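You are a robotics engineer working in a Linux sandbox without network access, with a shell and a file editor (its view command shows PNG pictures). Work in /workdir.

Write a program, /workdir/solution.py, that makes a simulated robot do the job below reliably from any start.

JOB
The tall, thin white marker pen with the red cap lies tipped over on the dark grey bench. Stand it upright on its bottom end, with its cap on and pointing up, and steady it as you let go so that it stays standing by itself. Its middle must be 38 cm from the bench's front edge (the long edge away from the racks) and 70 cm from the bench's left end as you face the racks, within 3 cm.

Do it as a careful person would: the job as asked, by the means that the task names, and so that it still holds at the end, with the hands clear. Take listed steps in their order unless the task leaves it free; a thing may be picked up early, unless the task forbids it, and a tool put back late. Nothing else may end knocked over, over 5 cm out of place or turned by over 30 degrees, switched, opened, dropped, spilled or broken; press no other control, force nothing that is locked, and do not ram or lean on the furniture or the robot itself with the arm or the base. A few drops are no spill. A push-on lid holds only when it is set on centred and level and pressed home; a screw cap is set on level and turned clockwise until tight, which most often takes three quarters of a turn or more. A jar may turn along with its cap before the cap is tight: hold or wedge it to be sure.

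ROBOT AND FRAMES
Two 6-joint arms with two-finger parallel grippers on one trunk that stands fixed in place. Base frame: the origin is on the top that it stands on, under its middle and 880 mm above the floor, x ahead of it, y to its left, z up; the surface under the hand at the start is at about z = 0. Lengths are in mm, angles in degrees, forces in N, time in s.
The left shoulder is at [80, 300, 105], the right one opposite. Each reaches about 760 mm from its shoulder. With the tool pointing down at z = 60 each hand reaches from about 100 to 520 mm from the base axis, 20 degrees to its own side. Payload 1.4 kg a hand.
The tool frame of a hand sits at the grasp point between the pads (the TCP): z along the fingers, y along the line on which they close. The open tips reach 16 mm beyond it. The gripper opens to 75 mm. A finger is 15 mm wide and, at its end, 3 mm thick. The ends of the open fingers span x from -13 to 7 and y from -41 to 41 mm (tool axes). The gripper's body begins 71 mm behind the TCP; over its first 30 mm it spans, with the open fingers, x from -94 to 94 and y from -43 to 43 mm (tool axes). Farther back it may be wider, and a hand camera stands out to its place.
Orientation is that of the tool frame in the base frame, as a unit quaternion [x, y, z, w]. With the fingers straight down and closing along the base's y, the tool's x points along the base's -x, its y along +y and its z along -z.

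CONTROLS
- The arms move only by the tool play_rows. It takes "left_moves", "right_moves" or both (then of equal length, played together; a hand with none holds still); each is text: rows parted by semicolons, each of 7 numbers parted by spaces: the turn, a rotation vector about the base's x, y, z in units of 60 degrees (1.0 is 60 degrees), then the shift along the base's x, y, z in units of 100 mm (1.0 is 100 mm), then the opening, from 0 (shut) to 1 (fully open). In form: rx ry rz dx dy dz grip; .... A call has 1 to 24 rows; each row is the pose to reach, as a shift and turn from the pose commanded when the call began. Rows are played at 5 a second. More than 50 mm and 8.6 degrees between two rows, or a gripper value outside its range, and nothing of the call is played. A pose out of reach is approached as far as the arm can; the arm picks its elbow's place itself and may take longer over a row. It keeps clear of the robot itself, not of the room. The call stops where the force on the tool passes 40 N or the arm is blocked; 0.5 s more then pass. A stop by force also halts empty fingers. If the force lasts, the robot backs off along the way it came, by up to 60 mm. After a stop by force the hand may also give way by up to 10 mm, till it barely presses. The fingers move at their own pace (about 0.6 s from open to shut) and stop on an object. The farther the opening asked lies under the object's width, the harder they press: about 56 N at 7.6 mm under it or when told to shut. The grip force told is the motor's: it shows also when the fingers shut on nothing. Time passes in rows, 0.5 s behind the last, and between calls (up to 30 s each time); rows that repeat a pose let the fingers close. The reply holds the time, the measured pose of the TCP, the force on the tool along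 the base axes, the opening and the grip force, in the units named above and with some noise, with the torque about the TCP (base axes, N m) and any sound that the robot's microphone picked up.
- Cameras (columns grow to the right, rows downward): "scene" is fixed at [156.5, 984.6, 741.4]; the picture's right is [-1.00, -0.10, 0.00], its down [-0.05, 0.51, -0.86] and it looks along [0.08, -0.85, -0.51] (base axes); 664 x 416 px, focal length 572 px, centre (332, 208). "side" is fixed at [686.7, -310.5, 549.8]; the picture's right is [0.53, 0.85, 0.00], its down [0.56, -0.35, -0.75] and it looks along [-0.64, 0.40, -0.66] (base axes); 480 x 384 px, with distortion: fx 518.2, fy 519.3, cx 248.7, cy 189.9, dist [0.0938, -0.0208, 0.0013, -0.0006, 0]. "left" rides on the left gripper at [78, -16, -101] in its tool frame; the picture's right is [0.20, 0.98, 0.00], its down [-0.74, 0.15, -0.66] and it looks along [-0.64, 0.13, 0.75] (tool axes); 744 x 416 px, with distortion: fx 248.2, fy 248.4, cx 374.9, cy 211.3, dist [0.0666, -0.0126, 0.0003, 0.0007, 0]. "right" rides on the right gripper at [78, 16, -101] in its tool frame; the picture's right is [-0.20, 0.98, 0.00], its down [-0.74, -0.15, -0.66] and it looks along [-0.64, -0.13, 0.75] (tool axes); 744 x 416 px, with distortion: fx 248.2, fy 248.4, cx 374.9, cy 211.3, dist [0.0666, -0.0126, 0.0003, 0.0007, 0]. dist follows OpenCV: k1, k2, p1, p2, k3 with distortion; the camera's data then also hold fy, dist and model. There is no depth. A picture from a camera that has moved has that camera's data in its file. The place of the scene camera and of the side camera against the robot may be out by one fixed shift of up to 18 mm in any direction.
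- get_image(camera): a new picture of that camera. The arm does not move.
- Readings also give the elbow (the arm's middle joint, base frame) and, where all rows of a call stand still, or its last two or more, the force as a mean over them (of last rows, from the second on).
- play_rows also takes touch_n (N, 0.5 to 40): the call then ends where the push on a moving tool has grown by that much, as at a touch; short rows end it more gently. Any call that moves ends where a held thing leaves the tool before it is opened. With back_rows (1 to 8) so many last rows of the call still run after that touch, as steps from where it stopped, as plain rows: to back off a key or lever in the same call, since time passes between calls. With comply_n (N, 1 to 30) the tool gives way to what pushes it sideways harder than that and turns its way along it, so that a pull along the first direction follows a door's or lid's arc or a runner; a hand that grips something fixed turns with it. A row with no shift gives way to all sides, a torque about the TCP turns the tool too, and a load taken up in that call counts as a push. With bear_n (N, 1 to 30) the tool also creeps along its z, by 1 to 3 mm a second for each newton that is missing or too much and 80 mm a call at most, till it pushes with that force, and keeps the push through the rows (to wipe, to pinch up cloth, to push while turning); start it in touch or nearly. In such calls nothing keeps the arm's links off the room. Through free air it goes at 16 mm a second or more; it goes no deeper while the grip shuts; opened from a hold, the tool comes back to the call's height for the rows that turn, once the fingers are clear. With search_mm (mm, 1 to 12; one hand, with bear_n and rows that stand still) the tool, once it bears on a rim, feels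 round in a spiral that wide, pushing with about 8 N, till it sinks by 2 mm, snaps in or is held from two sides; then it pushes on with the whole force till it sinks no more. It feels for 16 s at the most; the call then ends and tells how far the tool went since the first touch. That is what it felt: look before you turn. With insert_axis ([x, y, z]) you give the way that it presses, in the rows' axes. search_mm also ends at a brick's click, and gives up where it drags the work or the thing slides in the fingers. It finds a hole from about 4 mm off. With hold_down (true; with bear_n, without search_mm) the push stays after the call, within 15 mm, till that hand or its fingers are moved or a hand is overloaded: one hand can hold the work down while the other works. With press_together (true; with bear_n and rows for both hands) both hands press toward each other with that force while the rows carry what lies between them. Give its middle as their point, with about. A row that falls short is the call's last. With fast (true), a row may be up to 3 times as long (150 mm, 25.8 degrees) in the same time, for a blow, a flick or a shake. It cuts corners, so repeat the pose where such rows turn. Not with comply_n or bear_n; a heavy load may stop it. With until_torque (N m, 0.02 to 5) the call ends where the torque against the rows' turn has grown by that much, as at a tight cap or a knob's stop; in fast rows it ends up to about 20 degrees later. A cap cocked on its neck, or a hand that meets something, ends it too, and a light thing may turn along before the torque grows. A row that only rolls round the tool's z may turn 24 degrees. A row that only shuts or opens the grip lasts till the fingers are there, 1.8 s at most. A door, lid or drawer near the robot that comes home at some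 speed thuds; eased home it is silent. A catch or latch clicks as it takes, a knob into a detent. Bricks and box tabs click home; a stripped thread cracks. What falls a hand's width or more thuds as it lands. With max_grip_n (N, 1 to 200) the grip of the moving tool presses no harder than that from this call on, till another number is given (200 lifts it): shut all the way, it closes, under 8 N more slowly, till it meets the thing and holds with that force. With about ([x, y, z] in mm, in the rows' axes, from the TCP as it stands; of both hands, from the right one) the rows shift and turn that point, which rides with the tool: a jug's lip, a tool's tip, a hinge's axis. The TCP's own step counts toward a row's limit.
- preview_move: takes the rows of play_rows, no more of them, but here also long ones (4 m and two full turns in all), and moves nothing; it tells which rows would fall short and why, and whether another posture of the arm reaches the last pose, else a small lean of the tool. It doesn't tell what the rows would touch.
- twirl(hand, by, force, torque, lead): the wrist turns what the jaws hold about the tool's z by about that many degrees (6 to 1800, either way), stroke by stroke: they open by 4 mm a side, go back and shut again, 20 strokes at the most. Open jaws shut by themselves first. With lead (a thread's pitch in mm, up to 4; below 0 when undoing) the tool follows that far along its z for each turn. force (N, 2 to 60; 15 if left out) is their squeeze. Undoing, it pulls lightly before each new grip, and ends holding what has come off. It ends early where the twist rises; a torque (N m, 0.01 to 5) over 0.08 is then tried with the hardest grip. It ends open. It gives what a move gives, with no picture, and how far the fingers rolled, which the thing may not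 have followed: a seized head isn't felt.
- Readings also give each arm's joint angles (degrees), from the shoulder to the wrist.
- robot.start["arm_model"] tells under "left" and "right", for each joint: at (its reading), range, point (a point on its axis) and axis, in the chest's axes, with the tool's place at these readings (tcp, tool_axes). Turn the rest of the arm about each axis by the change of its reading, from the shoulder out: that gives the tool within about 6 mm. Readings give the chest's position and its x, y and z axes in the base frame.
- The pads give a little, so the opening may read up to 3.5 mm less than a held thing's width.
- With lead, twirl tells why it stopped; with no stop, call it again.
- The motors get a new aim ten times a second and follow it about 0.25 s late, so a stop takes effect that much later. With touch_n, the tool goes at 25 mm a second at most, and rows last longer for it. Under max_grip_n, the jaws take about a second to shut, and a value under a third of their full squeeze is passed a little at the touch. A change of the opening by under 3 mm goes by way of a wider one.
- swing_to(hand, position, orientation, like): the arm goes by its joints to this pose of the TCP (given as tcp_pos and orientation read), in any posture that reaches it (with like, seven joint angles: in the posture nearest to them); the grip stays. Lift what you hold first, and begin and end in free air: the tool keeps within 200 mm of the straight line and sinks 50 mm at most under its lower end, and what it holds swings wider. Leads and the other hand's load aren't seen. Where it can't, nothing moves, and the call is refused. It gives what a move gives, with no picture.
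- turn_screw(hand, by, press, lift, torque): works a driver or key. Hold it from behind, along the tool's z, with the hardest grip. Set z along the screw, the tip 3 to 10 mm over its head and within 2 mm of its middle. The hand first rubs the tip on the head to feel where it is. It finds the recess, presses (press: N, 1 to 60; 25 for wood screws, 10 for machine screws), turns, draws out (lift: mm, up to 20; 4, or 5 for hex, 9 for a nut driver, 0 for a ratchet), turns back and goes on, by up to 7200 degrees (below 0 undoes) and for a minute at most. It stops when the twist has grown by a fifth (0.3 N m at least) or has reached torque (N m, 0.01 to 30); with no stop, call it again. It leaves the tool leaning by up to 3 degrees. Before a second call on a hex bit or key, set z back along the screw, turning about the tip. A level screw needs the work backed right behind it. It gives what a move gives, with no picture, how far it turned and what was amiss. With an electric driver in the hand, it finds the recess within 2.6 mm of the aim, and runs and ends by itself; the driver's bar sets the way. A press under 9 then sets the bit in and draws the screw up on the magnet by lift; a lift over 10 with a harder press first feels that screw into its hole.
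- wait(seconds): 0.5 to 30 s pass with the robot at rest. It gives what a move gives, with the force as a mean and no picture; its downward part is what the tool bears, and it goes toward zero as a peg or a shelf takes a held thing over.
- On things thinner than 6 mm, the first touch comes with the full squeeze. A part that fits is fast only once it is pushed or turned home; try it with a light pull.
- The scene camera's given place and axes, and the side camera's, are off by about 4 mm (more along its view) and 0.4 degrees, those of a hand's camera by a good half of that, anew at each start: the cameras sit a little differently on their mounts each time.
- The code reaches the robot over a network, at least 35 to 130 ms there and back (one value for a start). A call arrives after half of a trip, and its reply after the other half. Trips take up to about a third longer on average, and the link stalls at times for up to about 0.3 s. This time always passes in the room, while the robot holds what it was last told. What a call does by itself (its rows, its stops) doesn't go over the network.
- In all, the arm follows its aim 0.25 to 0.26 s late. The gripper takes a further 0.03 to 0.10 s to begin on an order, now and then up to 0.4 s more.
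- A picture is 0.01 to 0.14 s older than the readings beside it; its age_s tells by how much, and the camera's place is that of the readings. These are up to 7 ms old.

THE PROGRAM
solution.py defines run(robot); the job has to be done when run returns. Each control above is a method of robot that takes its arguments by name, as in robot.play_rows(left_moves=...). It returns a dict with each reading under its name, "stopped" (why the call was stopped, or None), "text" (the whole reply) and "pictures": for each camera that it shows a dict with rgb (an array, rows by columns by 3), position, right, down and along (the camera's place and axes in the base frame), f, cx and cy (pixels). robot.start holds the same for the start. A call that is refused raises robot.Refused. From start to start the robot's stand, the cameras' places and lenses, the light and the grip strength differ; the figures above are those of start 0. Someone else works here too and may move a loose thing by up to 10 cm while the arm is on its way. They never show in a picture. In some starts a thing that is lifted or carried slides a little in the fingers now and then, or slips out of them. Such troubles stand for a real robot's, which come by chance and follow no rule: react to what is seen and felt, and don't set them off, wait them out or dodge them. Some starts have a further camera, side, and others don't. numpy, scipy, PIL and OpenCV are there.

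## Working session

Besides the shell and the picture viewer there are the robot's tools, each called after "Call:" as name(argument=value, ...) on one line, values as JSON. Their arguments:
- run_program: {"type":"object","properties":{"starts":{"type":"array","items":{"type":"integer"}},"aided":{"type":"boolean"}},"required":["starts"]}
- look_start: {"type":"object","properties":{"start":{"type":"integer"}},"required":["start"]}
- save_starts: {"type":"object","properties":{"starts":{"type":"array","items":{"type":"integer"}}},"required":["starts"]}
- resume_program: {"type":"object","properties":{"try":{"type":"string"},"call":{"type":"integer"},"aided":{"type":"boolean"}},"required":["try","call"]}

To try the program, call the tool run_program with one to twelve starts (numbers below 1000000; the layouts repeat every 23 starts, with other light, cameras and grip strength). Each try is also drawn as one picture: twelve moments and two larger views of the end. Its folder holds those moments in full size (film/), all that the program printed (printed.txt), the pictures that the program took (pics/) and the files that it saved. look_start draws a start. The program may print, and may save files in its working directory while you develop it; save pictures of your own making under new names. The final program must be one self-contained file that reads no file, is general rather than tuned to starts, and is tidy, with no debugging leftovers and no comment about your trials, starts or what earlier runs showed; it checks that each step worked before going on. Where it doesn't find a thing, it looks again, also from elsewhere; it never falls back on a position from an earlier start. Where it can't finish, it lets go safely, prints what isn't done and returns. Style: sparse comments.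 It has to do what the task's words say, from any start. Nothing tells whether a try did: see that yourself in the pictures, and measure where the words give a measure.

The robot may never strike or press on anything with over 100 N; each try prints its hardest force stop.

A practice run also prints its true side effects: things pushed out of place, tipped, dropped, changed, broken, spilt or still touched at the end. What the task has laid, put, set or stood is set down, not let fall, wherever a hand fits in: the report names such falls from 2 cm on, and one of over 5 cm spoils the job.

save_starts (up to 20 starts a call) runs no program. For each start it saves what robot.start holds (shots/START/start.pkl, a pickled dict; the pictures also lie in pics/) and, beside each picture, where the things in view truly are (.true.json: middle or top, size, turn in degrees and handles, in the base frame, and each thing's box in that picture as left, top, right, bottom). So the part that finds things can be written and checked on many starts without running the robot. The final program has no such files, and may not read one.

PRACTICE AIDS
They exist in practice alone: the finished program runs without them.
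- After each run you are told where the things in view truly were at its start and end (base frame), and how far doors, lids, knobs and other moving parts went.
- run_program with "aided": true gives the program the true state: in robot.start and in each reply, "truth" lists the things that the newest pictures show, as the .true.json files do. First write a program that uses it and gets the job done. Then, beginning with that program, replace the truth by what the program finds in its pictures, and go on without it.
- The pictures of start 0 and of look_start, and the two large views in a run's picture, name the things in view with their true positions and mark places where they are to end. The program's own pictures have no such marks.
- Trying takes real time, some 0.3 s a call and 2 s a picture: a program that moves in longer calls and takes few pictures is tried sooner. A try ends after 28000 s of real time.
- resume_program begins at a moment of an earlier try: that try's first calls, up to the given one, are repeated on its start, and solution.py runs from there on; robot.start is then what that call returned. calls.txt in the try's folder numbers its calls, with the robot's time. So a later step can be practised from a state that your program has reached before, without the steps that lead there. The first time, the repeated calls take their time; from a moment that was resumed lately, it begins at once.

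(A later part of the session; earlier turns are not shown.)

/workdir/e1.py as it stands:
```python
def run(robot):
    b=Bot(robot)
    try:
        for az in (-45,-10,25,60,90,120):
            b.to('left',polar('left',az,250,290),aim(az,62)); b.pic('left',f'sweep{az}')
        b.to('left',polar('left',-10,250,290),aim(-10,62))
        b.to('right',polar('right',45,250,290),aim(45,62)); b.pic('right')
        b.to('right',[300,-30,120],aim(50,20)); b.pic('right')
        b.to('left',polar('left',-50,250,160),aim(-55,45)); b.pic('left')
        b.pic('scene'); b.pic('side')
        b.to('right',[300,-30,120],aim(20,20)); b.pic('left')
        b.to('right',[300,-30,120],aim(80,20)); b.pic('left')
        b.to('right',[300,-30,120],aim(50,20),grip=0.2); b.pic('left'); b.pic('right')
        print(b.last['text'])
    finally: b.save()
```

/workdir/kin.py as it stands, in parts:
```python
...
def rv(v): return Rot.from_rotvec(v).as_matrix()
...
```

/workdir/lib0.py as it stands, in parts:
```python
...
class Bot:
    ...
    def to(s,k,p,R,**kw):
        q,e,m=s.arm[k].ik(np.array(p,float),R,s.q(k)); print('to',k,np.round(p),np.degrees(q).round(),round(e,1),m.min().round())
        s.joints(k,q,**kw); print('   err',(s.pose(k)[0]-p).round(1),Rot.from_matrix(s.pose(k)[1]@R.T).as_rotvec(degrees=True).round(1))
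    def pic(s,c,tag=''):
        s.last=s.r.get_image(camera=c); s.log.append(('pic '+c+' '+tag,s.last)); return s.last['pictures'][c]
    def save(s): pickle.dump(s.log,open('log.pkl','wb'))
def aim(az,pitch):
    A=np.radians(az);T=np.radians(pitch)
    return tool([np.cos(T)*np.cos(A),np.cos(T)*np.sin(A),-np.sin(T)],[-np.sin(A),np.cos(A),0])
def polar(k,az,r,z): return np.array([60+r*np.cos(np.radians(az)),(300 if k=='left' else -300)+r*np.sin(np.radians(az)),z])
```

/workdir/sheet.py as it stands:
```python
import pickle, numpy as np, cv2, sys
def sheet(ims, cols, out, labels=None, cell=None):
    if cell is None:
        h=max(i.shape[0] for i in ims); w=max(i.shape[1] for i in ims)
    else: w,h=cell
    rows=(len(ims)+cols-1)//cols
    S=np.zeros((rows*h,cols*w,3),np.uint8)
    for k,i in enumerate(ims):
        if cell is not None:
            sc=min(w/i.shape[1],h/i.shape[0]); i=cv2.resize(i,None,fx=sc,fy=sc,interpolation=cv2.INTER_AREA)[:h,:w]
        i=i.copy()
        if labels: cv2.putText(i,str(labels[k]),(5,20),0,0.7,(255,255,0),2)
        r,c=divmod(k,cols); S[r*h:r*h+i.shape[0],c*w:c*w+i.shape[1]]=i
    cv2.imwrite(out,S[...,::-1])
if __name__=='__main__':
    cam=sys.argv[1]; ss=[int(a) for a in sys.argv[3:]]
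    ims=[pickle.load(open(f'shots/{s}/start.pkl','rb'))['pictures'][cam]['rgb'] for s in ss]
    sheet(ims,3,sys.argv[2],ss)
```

Call:
run_program(starts=[0], aided=true)

```text
start 0: the program crashed; ended at 3 s after 2 calls; force stops 0; side effects: none; picture: runs/004_start0/film.png
truly, at the start (base frame, mm): marker pen middle [331.0, -91.0, 9.0], turned -90.0 degrees; pricing bench top [277.0, 10.0, 0.0], turned -90.0 degrees; surface cleaner bottle middle [400.0, 485.0, 131.0], turned -96.0 degrees; marker cap middle [383.0, -91.0, 9.0], turned -90.0 degrees; bottle cap middle [401.0, 495.0, 251.0], turned -96.0 degrees; rubber stamp middle [230.0, -340.0, 39.0], turned -90.0 degrees; stock card middle [350.0, -300.0, 0.0], turned -93.0 degrees; sponge middle [240.0, 490.0, 16.0]; price list middle [505.0, -90.0, 0.0]; bathroom cleaner bottle middle [724.0, 228.0, 115.0], turned -90.0 degrees; floor cleaner bottle middle [415.0, 635.0, 131.0], turned -82.0 degrees; bottle cap middle [724.0, 228.0, 217.0], turned -90.0 degrees; ink pad middle [484.0, -310.0, 6.0], turned -90.0 degrees; bottle cap middle [250.0, -480.0, 217.0], turned -97.0 degrees; bathroom cleaner bottle middle [730.0, 441.0, 115.0], turned -86.0 degrees; bathroom cleaner bottle middle [250.0, -480.0, 115.0], turned -97.0 degrees
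truly, at the end (base frame, mm): marker pen middle [331.0, -91.0, 9.0], turned -90.0 degrees; pricing bench top [277.0, 10.0, 0.0], turned -90.0 degrees; marker cap middle [383.0, -91.0, 9.0], turned -90.0 degrees; rubber stamp middle [230.0, -340.0, 39.0], turned -90.0 degrees; stock card middle [350.0, -300.0, 0.0], turned -93.0 degrees; price list middle [505.0, -90.0, 0.0]; ink pad middle [484.0, -310.0, 6.0], turned -90.0 degrees; bottle cap middle [250.0, -480.0, 217.0], turned -97.0 degrees; bathroom cleaner bottle middle [250.0, -480.0, 115.0], turned -97.0 degrees; bottle cap middle [449.0, -462.0, 197.0], turned -85.0 degrees; ink pad lid middle [559.0, -310.0, 12.0], turned to 175.0 degrees (shut 0.0, open 175.0); bottle cap middle [401.0, 495.0, 251.0], turned -96.0 degrees; toilet cleaner bottle middle [450.0, -472.0, 94.0], turned -85.0 degrees; surface cleaner bottle middle [400.0, 485.0, 131.0], turned -96.0 degrees
truly, parts that move: ink pad lid turns from 0 (shut) to 175 (open) degrees: 175 at the start, 175 to 175 on the way, 175 at the end
to left [237. 123. 290.] [45. -9. 74. 87. 90.  0.] 0.0 1.0
   err [ 1.4 -0.7 -0.9] [-0.1  0.2  0.1]
Traceback (most recent call last):
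  File "solution.py", line 73, in run
    b.to('left',polar('left',az,250,290),aim(az,62)); b.pic('left',f'sweep{az}')
    ~~~~^^^^^^^^^^^^^^^^^^^^^^^^^^^^^^^^^^^^^^^^^^^^
  File "solution.py", line 60, in to
    q,e,m=s.arm[k].ik(np.array(p,float),R,s.q(k)); print('to',k,np.round(p),np.degrees(q).round(),round(e,1),m.min().round())
                                          ~~~^^^
  File "solution.py", line 38, in q
    def q(s,k): return np.radians(s.last[k+'_joint angles'])[J]
                                  ~~~~~~^^^^^^^^^^^^^^^^^^^
KeyError: 'left_joint angles'
```

```bash
cd /workdir; ls runs/004_start0; python3 -c "
import pickle
L=pickle.load(open('runs/004_start0/log.pkl','rb'))
for t,d in L[1:]: print(t,list(d),d['text'][:900],list(d['pictures']))
"; sed -i "s/s.last=s.r.get_image(camera=c); s.log.append(('pic '+c+' '+tag,s.last))/s.last={**s.last,**s.r.get_image(camera=c)}; s.log.append(('pic '+c+' '+tag,s.last))/" lib0.py; cat kin.py lib0.py e1.py > solution.py
```

```text
calls.txt
film
film.png
log.pkl
pics
printed.txt
solution.py
move ['stopped', 'text', 'time', 'left_tcp_pos', 'left_orientation', 'left_wrist_force', 'left_wrist_torque', 'left_width', 'left_grasp_force', 'left_joint angles', 'left_elbow', 'right_tcp_pos', 'right_orientation', 'right_wrist_force', 'right_wrist_torque', 'right_width', 'right_grasp_force', 'right_joint angles', 'right_elbow', "left joints allow a turn about the tool's z of", 'chest position', 'chest axes', 'truth', 'pictures'] time: 2.9
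left_tcp_pos: [238.2, 122.5, 289.1]
left_orientation: [0.37, 0.897, -0.094, 0.222]
left_wrist_force: [-0.1, -0.4, -2.3]
left_wrist_torque: [-0.04, 0.02, 0.0]
left_width: 75.3
left_grasp_force: 0.0
left_joint angles: [44.7, -8.7, 0.0, 74.2, 86.7, 89.6, -0.1]
left_elbow: [47.9, 314.5, 366.1]
right_tcp_pos: [239.8, -128.5, 179.0]
right_orientation: [-0.004, 1.0, 0.002, -0.002]
right_wrist_force: [-0.4, -0.4, 0.3]
right_wrist_torque: [-0.03, -0.03, -0.02]
right_width: 75.0
right_grasp_force: 0.1
right_joint angles: [37.3, 3.3, 0.0, 88.9, 87.8, 89.7, 36.9]
right_elbow: [84.8, -279.7, 367.2]
left joints allow a turn about the tool's z of: [120.0, -130.0]
chest position: [0.0, 0.2, 104.9]
chest axes: [[1.0, 0.0, 0.0], [0.0, 1.0, 0.0], [0.0, 0.0, 1.0]] []
pic left sweep-45 ['stopped', 'text', 'taken', 'truth', 'pictures'] taken ['left']
```

Call:
run_program(starts=[0], aided=true)

```text
start 0: the program ran to its end; ended at 32 s after 28 calls; force stops 0; side effects: none; picture: runs/005_start0/film.png
truly, at the start (base frame, mm): marker pen middle [331.0, -91.0, 9.0], turned -90.0 degrees; pricing bench top [277.0, 10.0, 0.0], turned -90.0 degrees; surface cleaner bottle middle [400.0, 485.0, 131.0], turned -96.0 degrees; marker cap middle [383.0, -91.0, 9.0], turned -90.0 degrees; bottle cap middle [401.0, 495.0, 251.0], turned -96.0 degrees; rubber stamp middle [230.0, -340.0, 39.0], turned -90.0 degrees; stock card middle [350.0, -300.0, 0.0], turned -93.0 degrees; sponge middle [240.0, 490.0, 16.0]; price list middle [505.0, -90.0, 0.0]; bathroom cleaner bottle middle [724.0, 228.0, 115.0], turned -90.0 degrees; floor cleaner bottle middle [415.0, 635.0, 131.0], turned -82.0 degrees; bottle cap middle [724.0, 228.0, 217.0], turned -90.0 degrees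; ink pad middle [484.0, -310.0, 6.0], turned -90.0 degrees; bottle cap middle [250.0, -480.0, 217.0], turned -97.0 degrees; bathroom cleaner bottle middle [730.0, 441.0, 115.0], turned -86.0 degrees; bathroom cleaner bottle middle [250.0, -480.0, 115.0], turned -97.0 degrees
truly, at the end (base frame, mm): marker pen middle [331.0, -91.0, 9.0], turned -90.0 degrees; pricing bench top [277.0, 10.0, 0.0], turned -90.0 degrees; marker cap middle [383.0, -91.0, 9.0], turned -90.0 degrees; price list middle [505.0, -90.0, 0.0]; stock card middle [350.0, -300.0, 0.0], turned -93.0 degrees; rubber stamp middle [230.0, -340.0, 39.0], turned -90.0 degrees; ink pad middle [484.0, -310.0, 6.0], turned -90.0 degrees; ink pad lid middle [559.0, -310.0, 12.0], turned to 175.0 degrees (shut 0.0, open 175.0); sponge middle [240.0, 490.0, 16.0]; surface cleaner bottle middle [400.0, 485.0, 131.0], turned -96.0 degrees; bottle cap middle [401.0, 495.0, 251.0], turned -96.0 degrees; bathroom cleaner bottle middle [735.0, -31.0, 115.0], turned -94.0 degrees
truly, parts that move: ink pad lid turns from 0 (shut) to 175 (open) degrees: 175 at the start, 175 to 175 on the way, 175 at the end; spray bottle trigger turns from 0 (shut) to 20 (open) degrees: -0 at the start, -0 to -0 on the way, -0 at the end
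to left [237. 123. 290.] [45. -9. 74. 87. 90.  0.] 0.0 1.0
   err [ 0.9 -0.9 -0.4] [-0.1  0.1  0. ]
to left [306. 257. 290.] [10. -9. 74. 87. 90.  0.] 0.0 1.0
   err [-0.7  0.8  1.3] [ 0.2 -0.1  0. ]
to left [287. 406. 290.] [-25.  -9.  74.  87.  90.   0.] 0.0 1.0
   err [-0.4  0.   0. ] [-0.1  0.1  0.1]
to left [185. 517. 290.] [-60.  -9.  74.  87.  90.   0.] 0.0 1.0
   err [-0.  -1.2 -1.1] [ 0.1  0.1 -0.1]
to left [ 60. 550. 290.] [-90.  -9.  74.  87.  90.   0.] 0.0 1.0
   err [-0.8 -0.5 -0.4] [0.2 0.2 0. ]
to left [-65. 517. 290.] [-120.   -9.   74.   87.   90.   -0.] 0.0 1.0
   err [0.1 2.1 1.4] [ 0.1 -0.2 -0.2]
to left [306. 257. 290.] [10. -9. 74. 87. 90.  0.] 0.0 1.0
   err [ 0.6 -0.3 -1.2] [-0.2  0.1 -0.1]
to right [ 237. -123.  290.] [45. -9. 74. 87. 90. -0.] 0.0 1.0
   err [-1.4  0.6 -0.9] [ 0.1  0.2 -0.1]
to right [300 -30 120] [ 47. -22. 151. -19.  87.  -1.] 0.0 24.0
   err [ 1.3 -1.3 -0.8] [ 0.   0.3 -0.5]
to left [221. 108. 160.] [ 47. -36. 130.  41.  85.  -5.] 0.0 45.0
   err [-0.3  0.7  0.5] [0.3 0.3 0.7]
to right [300 -30 120] [ 64. -15. 144. -12. 131.  18.] 0.0 31.0
   err [0.1 1.2 1.9] [-0.1 -0.6  0.6]
to right [300 -30 120] [ 31. -13. 142. -10.  45. -21.] 0.0 33.0
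   err [ 0.2 -0.5  0.7] [ 0.1  0.2 -0.5]
to right [300 -30 120] [ 47. -22. 151. -19.  87.  -1.] 0.0 24.0
   err [-1.3 -0.2 -1.6] [-0.5 -0.   0.7]
taken
```

```bash
cd /workdir; cat > lp.py <<'E'
import pickle,sys
from sheet import sheet
def pics(run):
    L=pickle.load(open(run+'/log.pkl','rb'))
    return [(t,d['pictures'][t.split()[1]],d) for t,d in L if t.startswith('pic')]
if __name__=='__main__':
    P=pics(sys.argv[1]); idx=[int(a) for a in sys.argv[3:]] or range(len(P))
    sheet([P[i][1]['rgb'] for i in idx],3 if len(idx)>4 else 2,sys.argv[2],[f'{i} {P[i][0][4:]}' for i in idx])
E
python3 lp.py runs/005_start0 dev/a.png
```

```text
(no output)
```

View /workdir/dev/a.png

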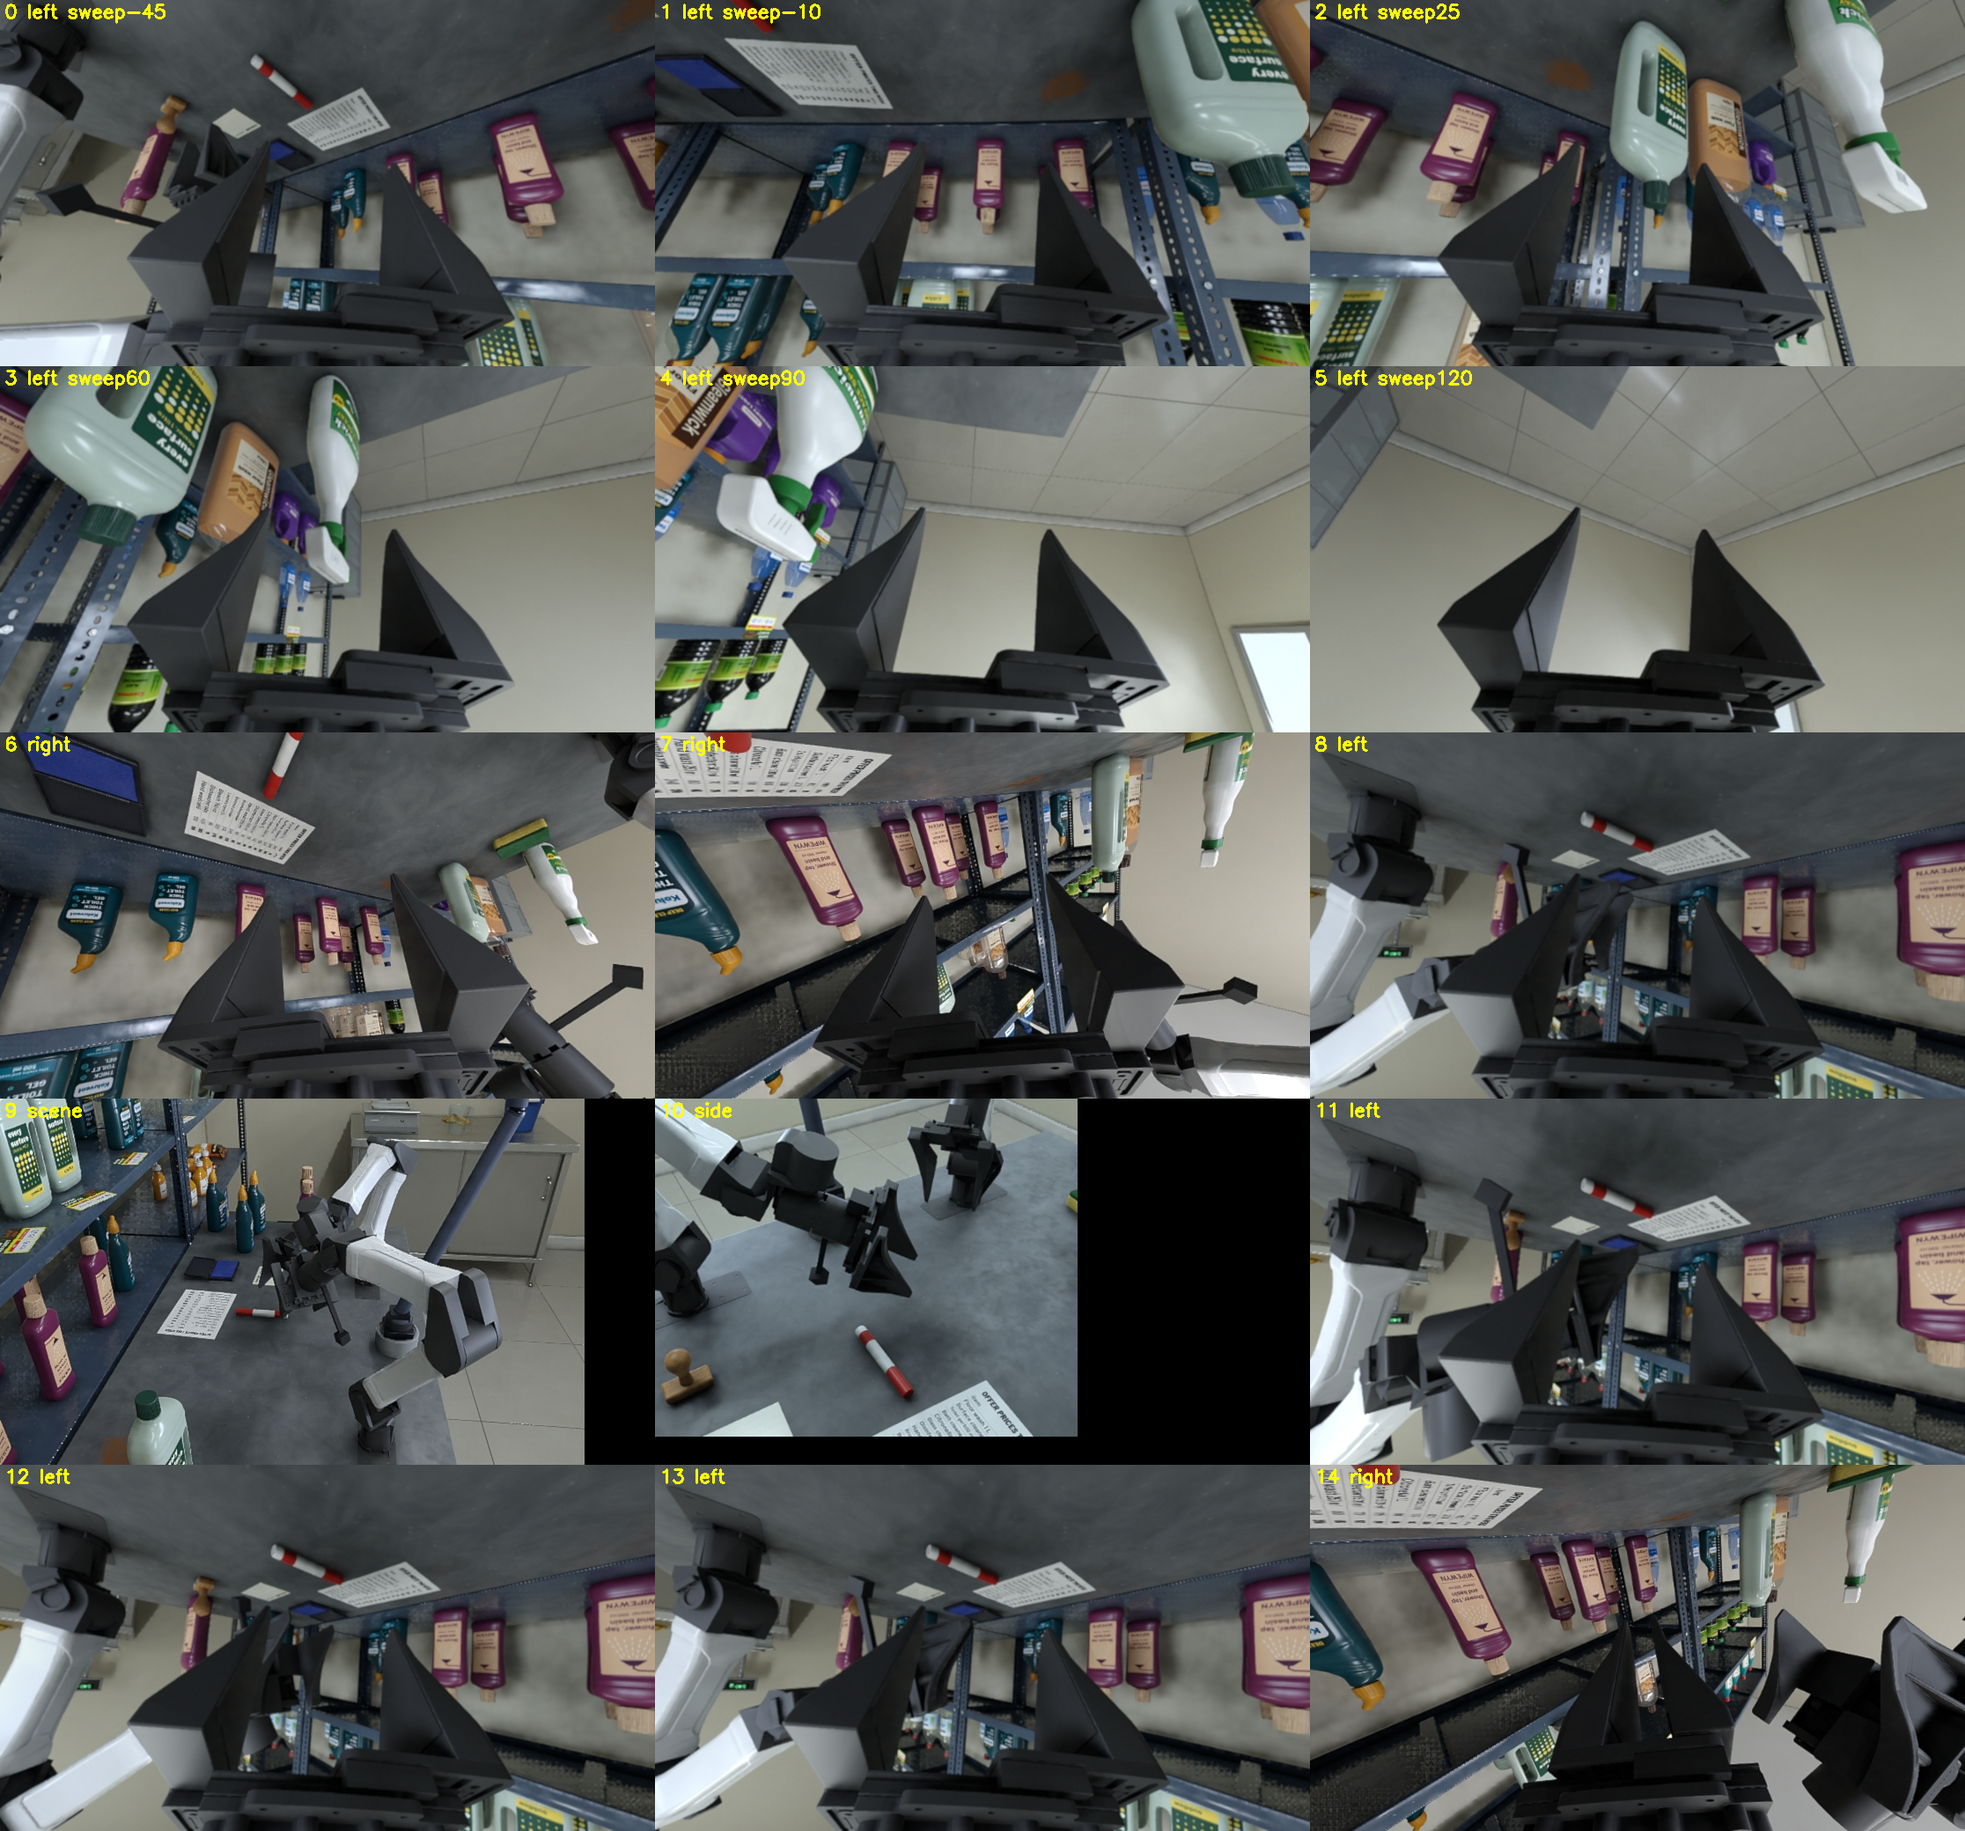

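```bash
cd /workdir; cat > e2.py <<'E'
def run(robot):
    b=Bot(robot)
    rng=np.random.default_rng(1)
    try:
        for k in('left','right'):
            b.to(k,polar(k,0,200,230),aim(0,68))
        b.pic('scene'); 
        if 'side' in robot.start['pictures']: b.pic('side')
        for az in (-90,-65,-40,-15,10,35,60,85,110,60,10,-40):
            b.to('left',polar('left',az,200,230),aim(az,68),grip=0.0); b.pic('left',f'sweep{az}')
        for k,sg in(('left',-1),('right',1)):
            for az,r,z,pitch,daz,roll in [(45,200,230,68,0,0),(20,200,230,68,0,0),(70,200,230,68,0,0),(50,330,150,80,0,0),(50,330,150,80,-45,0),(50,330,150,55,0,0),(50,330,150,55,30,0),(50,330,150,55,-30,0),
                    (50,330,150,55,0,40),(50,330,150,55,0,-40),(50,380,110,25,0,0),(60,380,110,25,-25,0),(50,380,70,95,-40,0),(50,350,60,105,-40,0),(50,280,170,50,0,0),(35,280,170,50,0,0),(50,400,250,50,0,0)]:
                b.to(k,polar(k,sg*az,r,z),aim(sg*(az+daz),pitch)@rv([0,0,np.radians(roll)]),grip=1.0); b.pic(k)
            b.to(k,polar(k,0,200,230),aim(0,68))
    finally: b.save()
E
cat kin.py lib0.py e2.py > solution.py
```

```text
(no output)
```

Call:
run_program(starts=[0,1,2])

```text
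start 0: the program ran to its end; ended at 111 s after 98 calls; force stops 0; side effects: none; picture: runs/006_start0/film.png
truly, at the start (base frame, mm): marker pen middle [331.0, -91.0, 9.0], turned -90.0 degrees; pricing bench top [277.0, 10.0, 0.0], turned -90.0 degrees; surface cleaner bottle middle [400.0, 485.0, 131.0], turned -96.0 degrees; marker cap middle [383.0, -91.0, 9.0], turned -90.0 degrees; bottle cap middle [401.0, 495.0, 251.0], turned -96.0 degrees; rubber stamp middle [230.0, -340.0, 39.0], turned -90.0 degrees; stock card middle [350.0, -300.0, 0.0], turned -93.0 degrees; sponge middle [240.0, 490.0, 16.0]; price list middle [505.0, -90.0, 0.0]; bathroom cleaner bottle middle [724.0, 228.0, 115.0], turned -90.0 degrees; floor cleaner bottle middle [415.0, 635.0, 131.0], turned -82.0 degrees; bottle cap middle [724.0, 228.0, 217.0], turned -90.0 degrees; ink pad middle [484.0, -310.0, 6.0], turned -90.0 degrees; bottle cap middle [250.0, -480.0, 217.0], turned -97.0 degrees; bathroom cleaner bottle middle [730.0, 441.0, 115.0], turned -86.0 degrees; bathroom cleaner bottle middle [250.0, -480.0, 115.0], turned -97.0 degrees
truly, at the end (base frame, mm): marker pen middle [331.0, -91.0, 9.0], turned -90.0 degrees; pricing bench top [277.0, 10.0, 0.0], turned -90.0 degrees; bottle cap middle [250.0, -480.0, 217.0], turned -97.0 degrees; rubber stamp middle [230.0, -340.0, 39.0], turned -90.0 degrees; bathroom cleaner bottle middle [250.0, -480.0, 115.0], turned -97.0 degrees; bottle cap middle [401.0, 495.0, 251.0], turned -96.0 degrees; stock card middle [350.0, -300.0, 0.0], turned -93.0 degrees; bottle cap middle [449.0, -462.0, 197.0], turned -85.0 degrees; surface cleaner bottle middle [400.0, 485.0, 131.0], turned -96.0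 degrees; sponge middle [240.0, 490.0, 16.0]; toilet cleaner bottle middle [450.0, -472.0, 94.0], turned -85.0 degrees; bottle cap middle [260.0, -610.0, 217.0], turned -78.0 degrees; ink pad middle [484.0, -310.0, 6.0], turned -90.0 degrees; marker cap middle [383.0, -91.0, 9.0], turned -90.0 degrees; bathroom cleaner bottle middle [260.0, -610.0, 115.0], turned -78.0 degrees; bottle cap middle [436.0, -602.0, 197.0], turned -100.0 degrees
truly, parts that move: ink pad lid turns from 0 (shut) to 175 (open) degrees: 175 at the start, 175 to 175 on the way, 175 at the end; spray bottle trigger turns from 0 (shut) to 20 (open) degrees: -0 at the start, -0 to -0 on the way, -0 at the end
7. 69. 78. 87. 35.] 0.0 10.0
   err [ 0.4  0.9 -1. ] [ 0.7 -0.3 -0.3]
to left [285.  32.  60.] [42. 39. 72. 82. 82. 32.] 0.0 6.0
   err [ 0.4 -1.1  0.8] [-0.  -0.1  0.3]
to left [240.  86. 170.] [ 50. -25. 120.  45.  90.   0.] 0.0 43.0
   err [-2.4 -0.4 -0.7] [ 0.1  1.  -0.3]
to left [289. 139. 170.] [ 35. -25. 120.  45.  90.   0.] 0.0 43.0
   err [ 0.2  0.8 -1. ] [0.5 0.  0. ]
to left [317.  -6. 250.] [50.  6. 76. 58. 90.  0.] 0.0 30.0
   err [ 1.7 -0.9  2.2] [-0.5 -0.5  0.2]
to left [260. 300. 230.] [  0. -21.  97.  82.  90.   0.] 0.0 6.0
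   err [ 1.   1.  -0.3] [ 0.  -0.1 -0.2]
to right [ 201. -159.  230.] [ 45. -21.  97.  82.  90.  -0.] 0.0 6.0
   err [ 0.2 -1.2 -1.2] [ 0.2 -0.2  0.6]
to right [ 248. -232.  230.] [ 20. -21.  97.  82.  90.  -0.] 0.0 6.0
   err [2.1 1.2 0. ] [-0.1 -0.1 -0.3]
to right [ 128. -112.  230.] [ 70. -21.  97.  82.  90.  -0.] 0.0 6.0
   err [-1.7 -0.1  0.5] [0.3 0.5 0.5]
to right [272. -47. 150.] [50. 13. 83. 74. 90. -0.] 0.0 14.0
   err [-0.8 -1.6  0.3] [-0.3 -0.2 -0.8]
to right [272. -47. 150.] [48. 13. 83. 76. 97. 43.] 0.0 12.0
   err [ 0.9  2.5 -0.8] [-0.   0.1  0.6]
to right [272. -47. 150.] [ 50. -10. 112.  43.  90.  -0.] 0.0 45.0
   err [-0.1 -1.5 -0.3] [-0.1  0.2 -0.5]
to right [272. -47. 150.] [ 44.  -6. 108.  49.  70. -31.] 0.0 39.0
   err [0.9 1.3 0.6] [ 0.4 -0.1  0.1]
to right [272. -47. 150.] [ 56.  -6. 108.  49. 110.  31.] 0.0 39.0
   err [-0.7  0.6 -0.1] [ 0.1 -0.1  0.4]
to right [272. -47. 150.] [ 44. -11. 114.  42.  86.  35.] 0.0 46.0
   err [ 0.2 -1.9 -1. ] [-0.5  0.1  0. ]
to right [272. -47. 150.] [ 56. -11. 114.  42.  94. -35.] 0.0 46.0
   err [-0.2  1.3  0.6] [ 0.4  0.5 -0.4]
to right [304.  -9. 110.] [ 50. -15. 144. -14.  90.  -0.] 0.0 31.0
   err [ 0.2 -2.  -0.6] [-0.9 -0.4  0. ]
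to right [250.  29. 110.] [ 72. -10. 139.  -9. 123.  18.] 0.0 36.0
   err [-0.1  2.3  1.5] [ 0.8 -0.1  0.4]
to right [304.  -9.  70.] [45. 37. 69. 78. 87. 35.] 0.0 10.0
   err [ 0.9 -1.   0.2] [-0.4 -0.1  0.2]
to right [285. -32.  60.] [42. 39. 72. 82. 82. 32.] 0.0 6.0
   err [-0.4  0.5 -1.3] [-0.2 -0.1 -0.5]
to right [240. -86. 170.] [ 50. -25. 120.  45.  90.  -0.] 0.0 43.0
   err [-1.4  0.  -0.8] [-0.5  0.7  0.2]
to right [ 289. -139.  170.] [ 35. -25. 120.  45.  90.  -0.] 0.0 43.0
   err [-0.1  0.2  1. ] [-0.3 -0.2 -0.1]
to right [317.   6. 250.] [50.  5. 76. 58. 90. -0.] 0.0 30.0
   err [2.  0.1 0.6] [ 0.4 -0.4 -0.1]
to right [ 260. -300.  230.] [ -0. -21.  97.  82.  90.  -0.] 0.0 6.0
   err [ 0.2 -0.3  0.1] [ 0.  -0.1  0. ]

start 1: the program ran to its end; ended at 110 s after 98 calls; force stops 0; side effects: none; picture: runs/006_start1/film.png
truly, at the start (base frame, mm): marker pen middle [281.0, 10.0, 9.0], turned -90.0 degrees; pricing bench top [226.0, 110.0, 0.0], turned -90.0 degrees; ink pad middle [434.0, -210.0, 6.0], turned -90.0 degrees; bottle cap middle [399.0, -361.0, 197.0], turned -85.0 degrees; stock card middle [300.0, -200.0, 0.0], turned -93.0 degrees; toilet cleaner bottle middle [400.0, -372.0, 94.0], turned -85.0 degrees; ink pad lid middle [509.0, -210.0, 12.0], turned to 175.0 degrees (shut 0.0, open 175.0); rubber stamp middle [180.0, -240.0, 39.0], turned -90.0 degrees; bathroom cleaner bottle middle [200.0, -380.0, 115.0], turned -97.0 degrees; marker cap middle [333.0, 9.0, 9.0], turned -90.0 degrees; price list middle [455.0, 10.0, 0.0]; bottle cap middle [386.0, -502.0, 197.0], turned -100.0 degrees; toilet cleaner bottle middle [385.0, -512.0, 94.0], turned -100.0 degrees; bottle cap middle [527.0, -507.0, 197.0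], turned -102.0 degrees; dented toilet cleaner bottle middle [525.0, -517.0, 94.0], turned -102.0 degrees; toilet cleaner bottle middle [702.0, -105.0, 94.0], turned -74.0 degrees
truly, at the end (base frame, mm): marker pen middle [281.0, 10.0, 9.0], turned -90.0 degrees; pricing bench top [226.0, 110.0, 0.0], turned -90.0 degrees; bottle cap middle [200.0, -380.0, 217.0], turned -97.0 degrees; bottle cap middle [399.0, -361.0, 197.0], turned -85.0 degrees; bathroom cleaner bottle middle [200.0, -380.0, 115.0], turned -97.0 degrees; bottle cap middle [210.0, -510.0, 217.0], turned -78.0 degrees; toilet cleaner bottle middle [400.0, -372.0, 94.0], turned -85.0 degrees; rubber stamp middle [180.0, -240.0, 39.0], turned -90.0 degrees; bottle cap middle [386.0, -502.0, 197.0], turned -100.0 degrees; stock card middle [300.0, -200.0, 0.0], turned -93.0 degrees; bathroom cleaner bottle middle [210.0, -510.0, 115.0], turned -78.0 degrees; toilet cleaner bottle middle [385.0, -512.0, 94.0], turned -100.0 degrees; ink pad middle [434.0, -210.0, 6.0], turned -90.0 degrees; surface cleaner bottle middle [350.0, 585.0, 131.0], turned -96.0 degrees; ink pad lid middle [509.0, -210.0, 12.0], turned to 175.0 degrees (shut 0.0, open 175.0); sponge middle [190.0, 590.0, 16.0]
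truly, parts that move: ink pad lid turns from 0 (shut) to 175 (open) degrees: 175 at the start, 175 to 175 on the way, 175 at the end; pen drawer slides from 0 (shut) to 320 (open) mm: 0 at the start, 0 to 0 on the way, 0 at the end; spray bottle trigger turns from 0 (shut) to 20 (open) degrees: -0 at the start, -0 to -0 on the way, -0 at the end; brush drawer slides from 0 (shut) to 320 (open) mm: 0 at the start, 0 to 0 on the way, 0 at the end
9.  70.] [45. 37. 69. 78. 87. 35.] 0.0 10.0
   err [ 1.7  0.5 -0.3] [-0.  -0.2 -0.2]
to left [285.  32.  60.] [42. 39. 72. 82. 82. 32.] 0.0 6.0
   err [-0.4 -0.8 -0.1] [ 0.2 -0.   0.4]
to left [240.  86. 170.] [ 50. -25. 120.  45.  90.  -0.] 0.0 43.0
   err [-1.   0.6 -0.6] [0.3 0.7 0. ]
to left [289. 139. 170.] [ 35. -25. 120.  45.  90.  -0.] 0.0 43.0
   err [-0.3 -0.1  0.7] [-0.  -0.4  0.1]
to left [317.  -6. 250.] [50.  6. 76. 58. 90. -0.] 0.0 30.0
   err [ 0.7  0.2 -0.6] [ 0.  -0.2 -0.1]
to left [260. 300. 230.] [ -0. -21.  97.  82.  90.  -0.] 0.0 6.0
   err [1.2 0.  0.2] [-0.  -0.3  0.1]
to right [ 201. -159.  230.] [ 45. -21.  97.  82.  90.  -0.] 0.0 6.0
   err [-2.2 -0.7 -1.7] [0.  0.3 0.4]
to right [ 248. -232.  230.] [ 20. -21.  97.  82.  90.  -0.] 0.0 6.0
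   err [ 2.3 -1.8 -0.2] [-0.3  0.1 -0.7]
to right [ 128. -112.  230.] [ 70. -21.  97.  82.  90.  -0.] 0.0 6.0
   err [-1.1  0.3  1.2] [0.2 0.1 0.6]
to right [272. -47. 150.] [50. 13. 83. 74. 90. -0.] 0.0 14.0
   err [-0.1  0.6 -0.1] [-0.3 -0.4 -0.3]
to right [272. -47. 150.] [48. 13. 83. 76. 97. 43.] 0.0 12.0
   err [ 0.7  2.1 -0.3] [0.4 0.  0.6]
to right [272. -47. 150.] [ 50. -10. 112.  43.  90.  -0.] 0.0 45.0
   err [ 0.3 -2.5 -1. ] [-0.3  0.3 -0.8]
to right [272. -47. 150.] [ 44.  -6. 108.  49.  70. -31.] 0.0 39.0
   err [0.7 0.5 1.7] [ 0.5 -0.6 -0.1]
to right [272. -47. 150.] [ 56.  -6. 108.  49. 110.  31.] 0.0 39.0
   err [-1.   0.3 -0.8] [0.5 0.5 0.8]
to right [272. -47. 150.] [ 44. -11. 114.  42.  86.  35.] 0.0 46.0
   err [ 0.1 -0.9 -0.1] [-0.6 -0.2 -0.3]
to right [272. -47. 150.] [ 56. -11. 114.  42.  94. -35.] 0.0 46.0
   err [0.1 1.7 0.6] [ 0.3  0.7 -0.1]
to right [304.  -9. 110.] [ 50. -15. 144. -14.  90.  -0.] 0.0 31.0
   err [ 0.1 -1.7 -1.4] [-0.9 -0.  -0.2]
to right [250.  29. 110.] [ 72. -10. 139.  -9. 123.  18.] 0.0 36.0
   err [-0.8  1.1  2.3] [ 0.7 -0.6  0.7]
to right [304.  -9.  70.] [45. 37. 69. 78. 87. 35.] 0.0 10.0
   err [ 0.8 -0.9 -0.3] [-0.5  0.  -0.1]
to right [285. -32.  60.] [42. 39. 72. 82. 82. 32.] 0.0 6.0
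   err [ 1.1  0.9 -0.2] [-0.1 -0.4 -0.3]
to right [240. -86. 170.] [ 50. -25. 120.  45.  90.  -0.] 0.0 43.0
   err [-2.8 -0.4 -0.8] [-0.4  0.9 -0. ]
to right [ 289. -139.  170.] [ 35. -25. 120.  45.  90.  -0.] 0.0 43.0
   err [ 0.7 -0.3  0.1] [-0.2 -0.2  0.1]
to right [317.   6. 250.] [50.  6. 76. 58. 90. -0.] 0.0 30.0
   err [0.6 1.4 0.3] [ 0.4 -0.5  0. ]
to right [ 260. -300.  230.] [ -0. -21.  97.  82.  90.  -0.] 0.0 6.0
   err [1.2 0.2 0.2] [-0.2 -0.1 -0. ]

start 2: the program ran to its end; ended at 114 s after 98 calls; force stops 0; side effects: none; picture: runs/006_start2/film.png
truly, at the start (base frame, mm): marker pen middle [281.0, -40.0, 9.0], turned -90.0 degrees; pricing bench top [226.0, 60.0, 0.0], turned -90.0 degrees; bottle cap middle [399.0, -411.0, 197.0], turned -85.0 degrees; ink pad middle [434.0, -260.0, 6.0], turned -90.0 degrees; toilet cleaner bottle middle [400.0, -422.0, 94.0], turned -85.0 degrees; ink pad lid middle [509.0, -260.0, 12.0], turned to 175.0 degrees (shut 0.0, open 175.0); stock card middle [300.0, -250.0, 0.0], turned -93.0 degrees; bathroom cleaner bottle middle [200.0, -430.0, 115.0], turned -97.0 degrees; rubber stamp middle [180.0, -290.0, 39.0], turned -90.0 degrees; bottle cap middle [200.0, -430.0, 217.0], turned -97.0 degrees; marker cap middle [333.0, -41.0, 9.0], turned -90.0 degrees; bottle cap middle [386.0, -552.0, 197.0], turned -100.0 degrees; toilet cleaner bottle middle [385.0, -562.0, 94.0], turned -100.0 degrees; price list middle [455.0, -40.0, 0.0]; bottle cap middle [527.0, -557.0, 197.0], turned -102.0 degrees; dented toilet cleaner bottle middle [525.0, -567.0, 94.0], turned -102.0 degrees
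truly, at the end (base frame, mm): marker pen middle [281.0, -40.0, 9.0], turned -90.0 degrees; pricing bench top [226.0, 60.0, 0.0], turned -90.0 degrees; bottle cap middle [200.0, -430.0, 217.0], turned -97.0 degrees; bottle cap middle [399.0, -411.0, 197.0], turned -85.0 degrees; bathroom cleaner bottle middle [200.0, -430.0, 115.0], turned -97.0 degrees; rubber stamp middle [180.0, -290.0, 39.0], turned -90.0 degrees; stock card middle [300.0, -250.0, 0.0], turned -93.0 degrees; toilet cleaner bottle middle [400.0, -422.0, 94.0], turned -85.0 degrees; bottle cap middle [210.0, -560.0, 217.0], turned -78.0 degrees; surface cleaner bottle middle [350.0, 535.0, 131.0], turned -96.0 degrees; bottle cap middle [386.0, -552.0, 197.0], turned -100.0 degrees; ink pad middle [434.0, -260.0, 6.0], turned -90.0 degrees; bathroom cleaner bottle middle [210.0, -560.0, 115.0], turned -78.0 degrees; toilet cleaner bottle middle [385.0, -562.0, 94.0], turned -100.0 degrees; sponge middle [190.0, 540.0, 16.0]; ink pad lid middle [509.0, -260.0, 12.0], turned to 175.0 degrees (shut 0.0, open 175.0)
truly, parts that move: ink pad lid turns from 0 (shut) to 175 (open) degrees: 175 at the start, 175 to 175 on the way, 175 at the end; pen drawer slides from 0 (shut) to 320 (open) mm: 0 at the start, 0 to 0 on the way, 0 at the end; spray bottle trigger turns from 0 (shut) to 20 (open) degrees: -0 at the start, -0 to -0 on the way, -0 at the end
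   9.  70.] [45. 37. 69. 78. 87. 35.] 0.0 10.0
   err [1.2 0.6 1.3] [ 0.4 -0.4 -0.4]
to left [285.  32.  60.] [42. 39. 72. 82. 82. 32.] 0.0 6.0
   err [ 1.4 -0.9  0.3] [-0.2  0.   0.5]
to left [240.  86. 170.] [ 50. -25. 120.  45.  90.  -0.] 0.0 43.0
   err [-1.8  0.8 -1. ] [0.5 0.7 0.2]
to left [289. 139. 170.] [ 35. -25. 120.  45.  90.  -0.] 0.0 43.0
   err [-1.4  0.3 -1.3] [ 0.4 -0.4 -0.4]
to left [317.  -6. 250.] [50.  6. 76. 58. 90. -0.] 0.0 30.0
   err [ 2.3 -0.7  3.3] [-0.3 -0.3  0.4]
to left [260. 300. 230.] [ -0. -21.  97.  82.  90.  -0.] 0.0 6.0
   err [ 1.   0.3 -1.3] [ 0.1 -0.3 -0.1]
to right [ 201. -159.  230.] [ 45. -21.  97.  82.  90.   0.] 0.0 6.0
   err [-1.  -1.1 -0.4] [-0.1 -0.1 -0.1]
to right [ 248. -232.  230.] [ 20. -21.  97.  82.  90.   0.] 0.0 6.0
   err [0.9 0.7 0.5] [-0.4 -0.1  0.2]
to right [ 128. -112.  230.] [ 70. -21.  97.  82.  90.   0.] 0.0 6.0
   err [1.5 0.6 1.3] [0.1 0.1 0. ]
to right [272. -47. 150.] [50. 13. 83. 74. 90.  0.] 0.0 14.0
   err [-2.4 -1.1 -1. ] [0.  0.3 0.2]
to right [272. -47. 150.] [48. 13. 83. 76. 97. 43.] 0.0 12.0
   err [ 1.1  1.2 -0.3] [ 0.2 -0.1  0.3]
to right [272. -47. 150.] [ 50. -10. 112.  43.  90.   0.] 0.0 45.0
   err [-0.  -1.7  0. ] [-0.2  0.  -1.1]
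to right [272. -47. 150.] [ 44.  -6. 108.  49.  70. -31.] 0.0 39.0
   err [1.5 1.6 0.3] [ 0.3 -0.1  0.2]
to right [272. -47. 150.] [ 56.  -6. 108.  49. 110.  31.] 0.0 39.0
   err [-2.  -0.5 -0.8] [-0.   0.3  0.7]
to right [272. -47. 150.] [ 44. -11. 114.  42.  86.  35.] 0.0 46.0
   err [ 0.8 -0.9  0.6] [-0.6  0.1 -0.3]
to right [272. -47. 150.] [ 56. -11. 114.  42.  94. -35.] 0.0 46.0
   err [-0.6  0.4 -0.7] [0.6 0.7 0. ]
to right [304.  -9. 110.] [ 50. -15. 144. -14.  90.   0.] 0.0 31.0
   err [ 0.9 -0.6 -0.3] [-0.7  0.2 -0.2]
to right [250.  29. 110.] [ 72. -10. 139.  -9. 123.  18.] 0.0 36.0
   err [1.  1.2 1.4] [ 0.4 -0.6  0.4]
to right [304.  -9.  70.] [45. 37. 69. 78. 87. 35.] 0.0 10.0
   err [-0.5  0.3  1.3] [-0.1 -0.3  0. ]
to right [285. -32.  60.] [42. 39. 72. 82. 82. 32.] 0.0 6.0
   err [1.9 0.1 0.1] [-0.1 -0.1 -0.3]
to right [240. -86. 170.] [ 50. -25. 120.  45.  90.   0.] 0.0 43.0
   err [-2.4 -1.7 -1.5] [-0.4  0.8 -0.3]
to right [ 289. -139.  170.] [ 35. -25. 120.  45.  90.   0.] 0.0 43.0
   err [-0.4 -0.1  0.4] [-0.1 -0.2  0.4]
to right [317.   6. 250.] [50.  6. 76. 58. 90.  0.] 0.0 30.0
   err [ 0.2  1.3 -0.4] [ 0.1 -0.2  0.1]
to right [ 260. -300.  230.] [  0. -21.  97.  82.  90.   0.] 0.0 6.0
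   err [1.3 0.1 0.3] [-0.1 -0.1  0.1]
```

```bash
cd /workdir; python3 lp.py runs/006_start1 dev/a.png 2 3 4 5 6 7 8 9 10 36 41 44; python3 -c "
import cv2; a=cv2.imread('dev/a.png'); cv2.imwrite('dev/a.png',cv2.resize(a,None,fx=.8,fy=.8,interpolation=cv2.INTER_AREA))"
```

```text
(no output)
```

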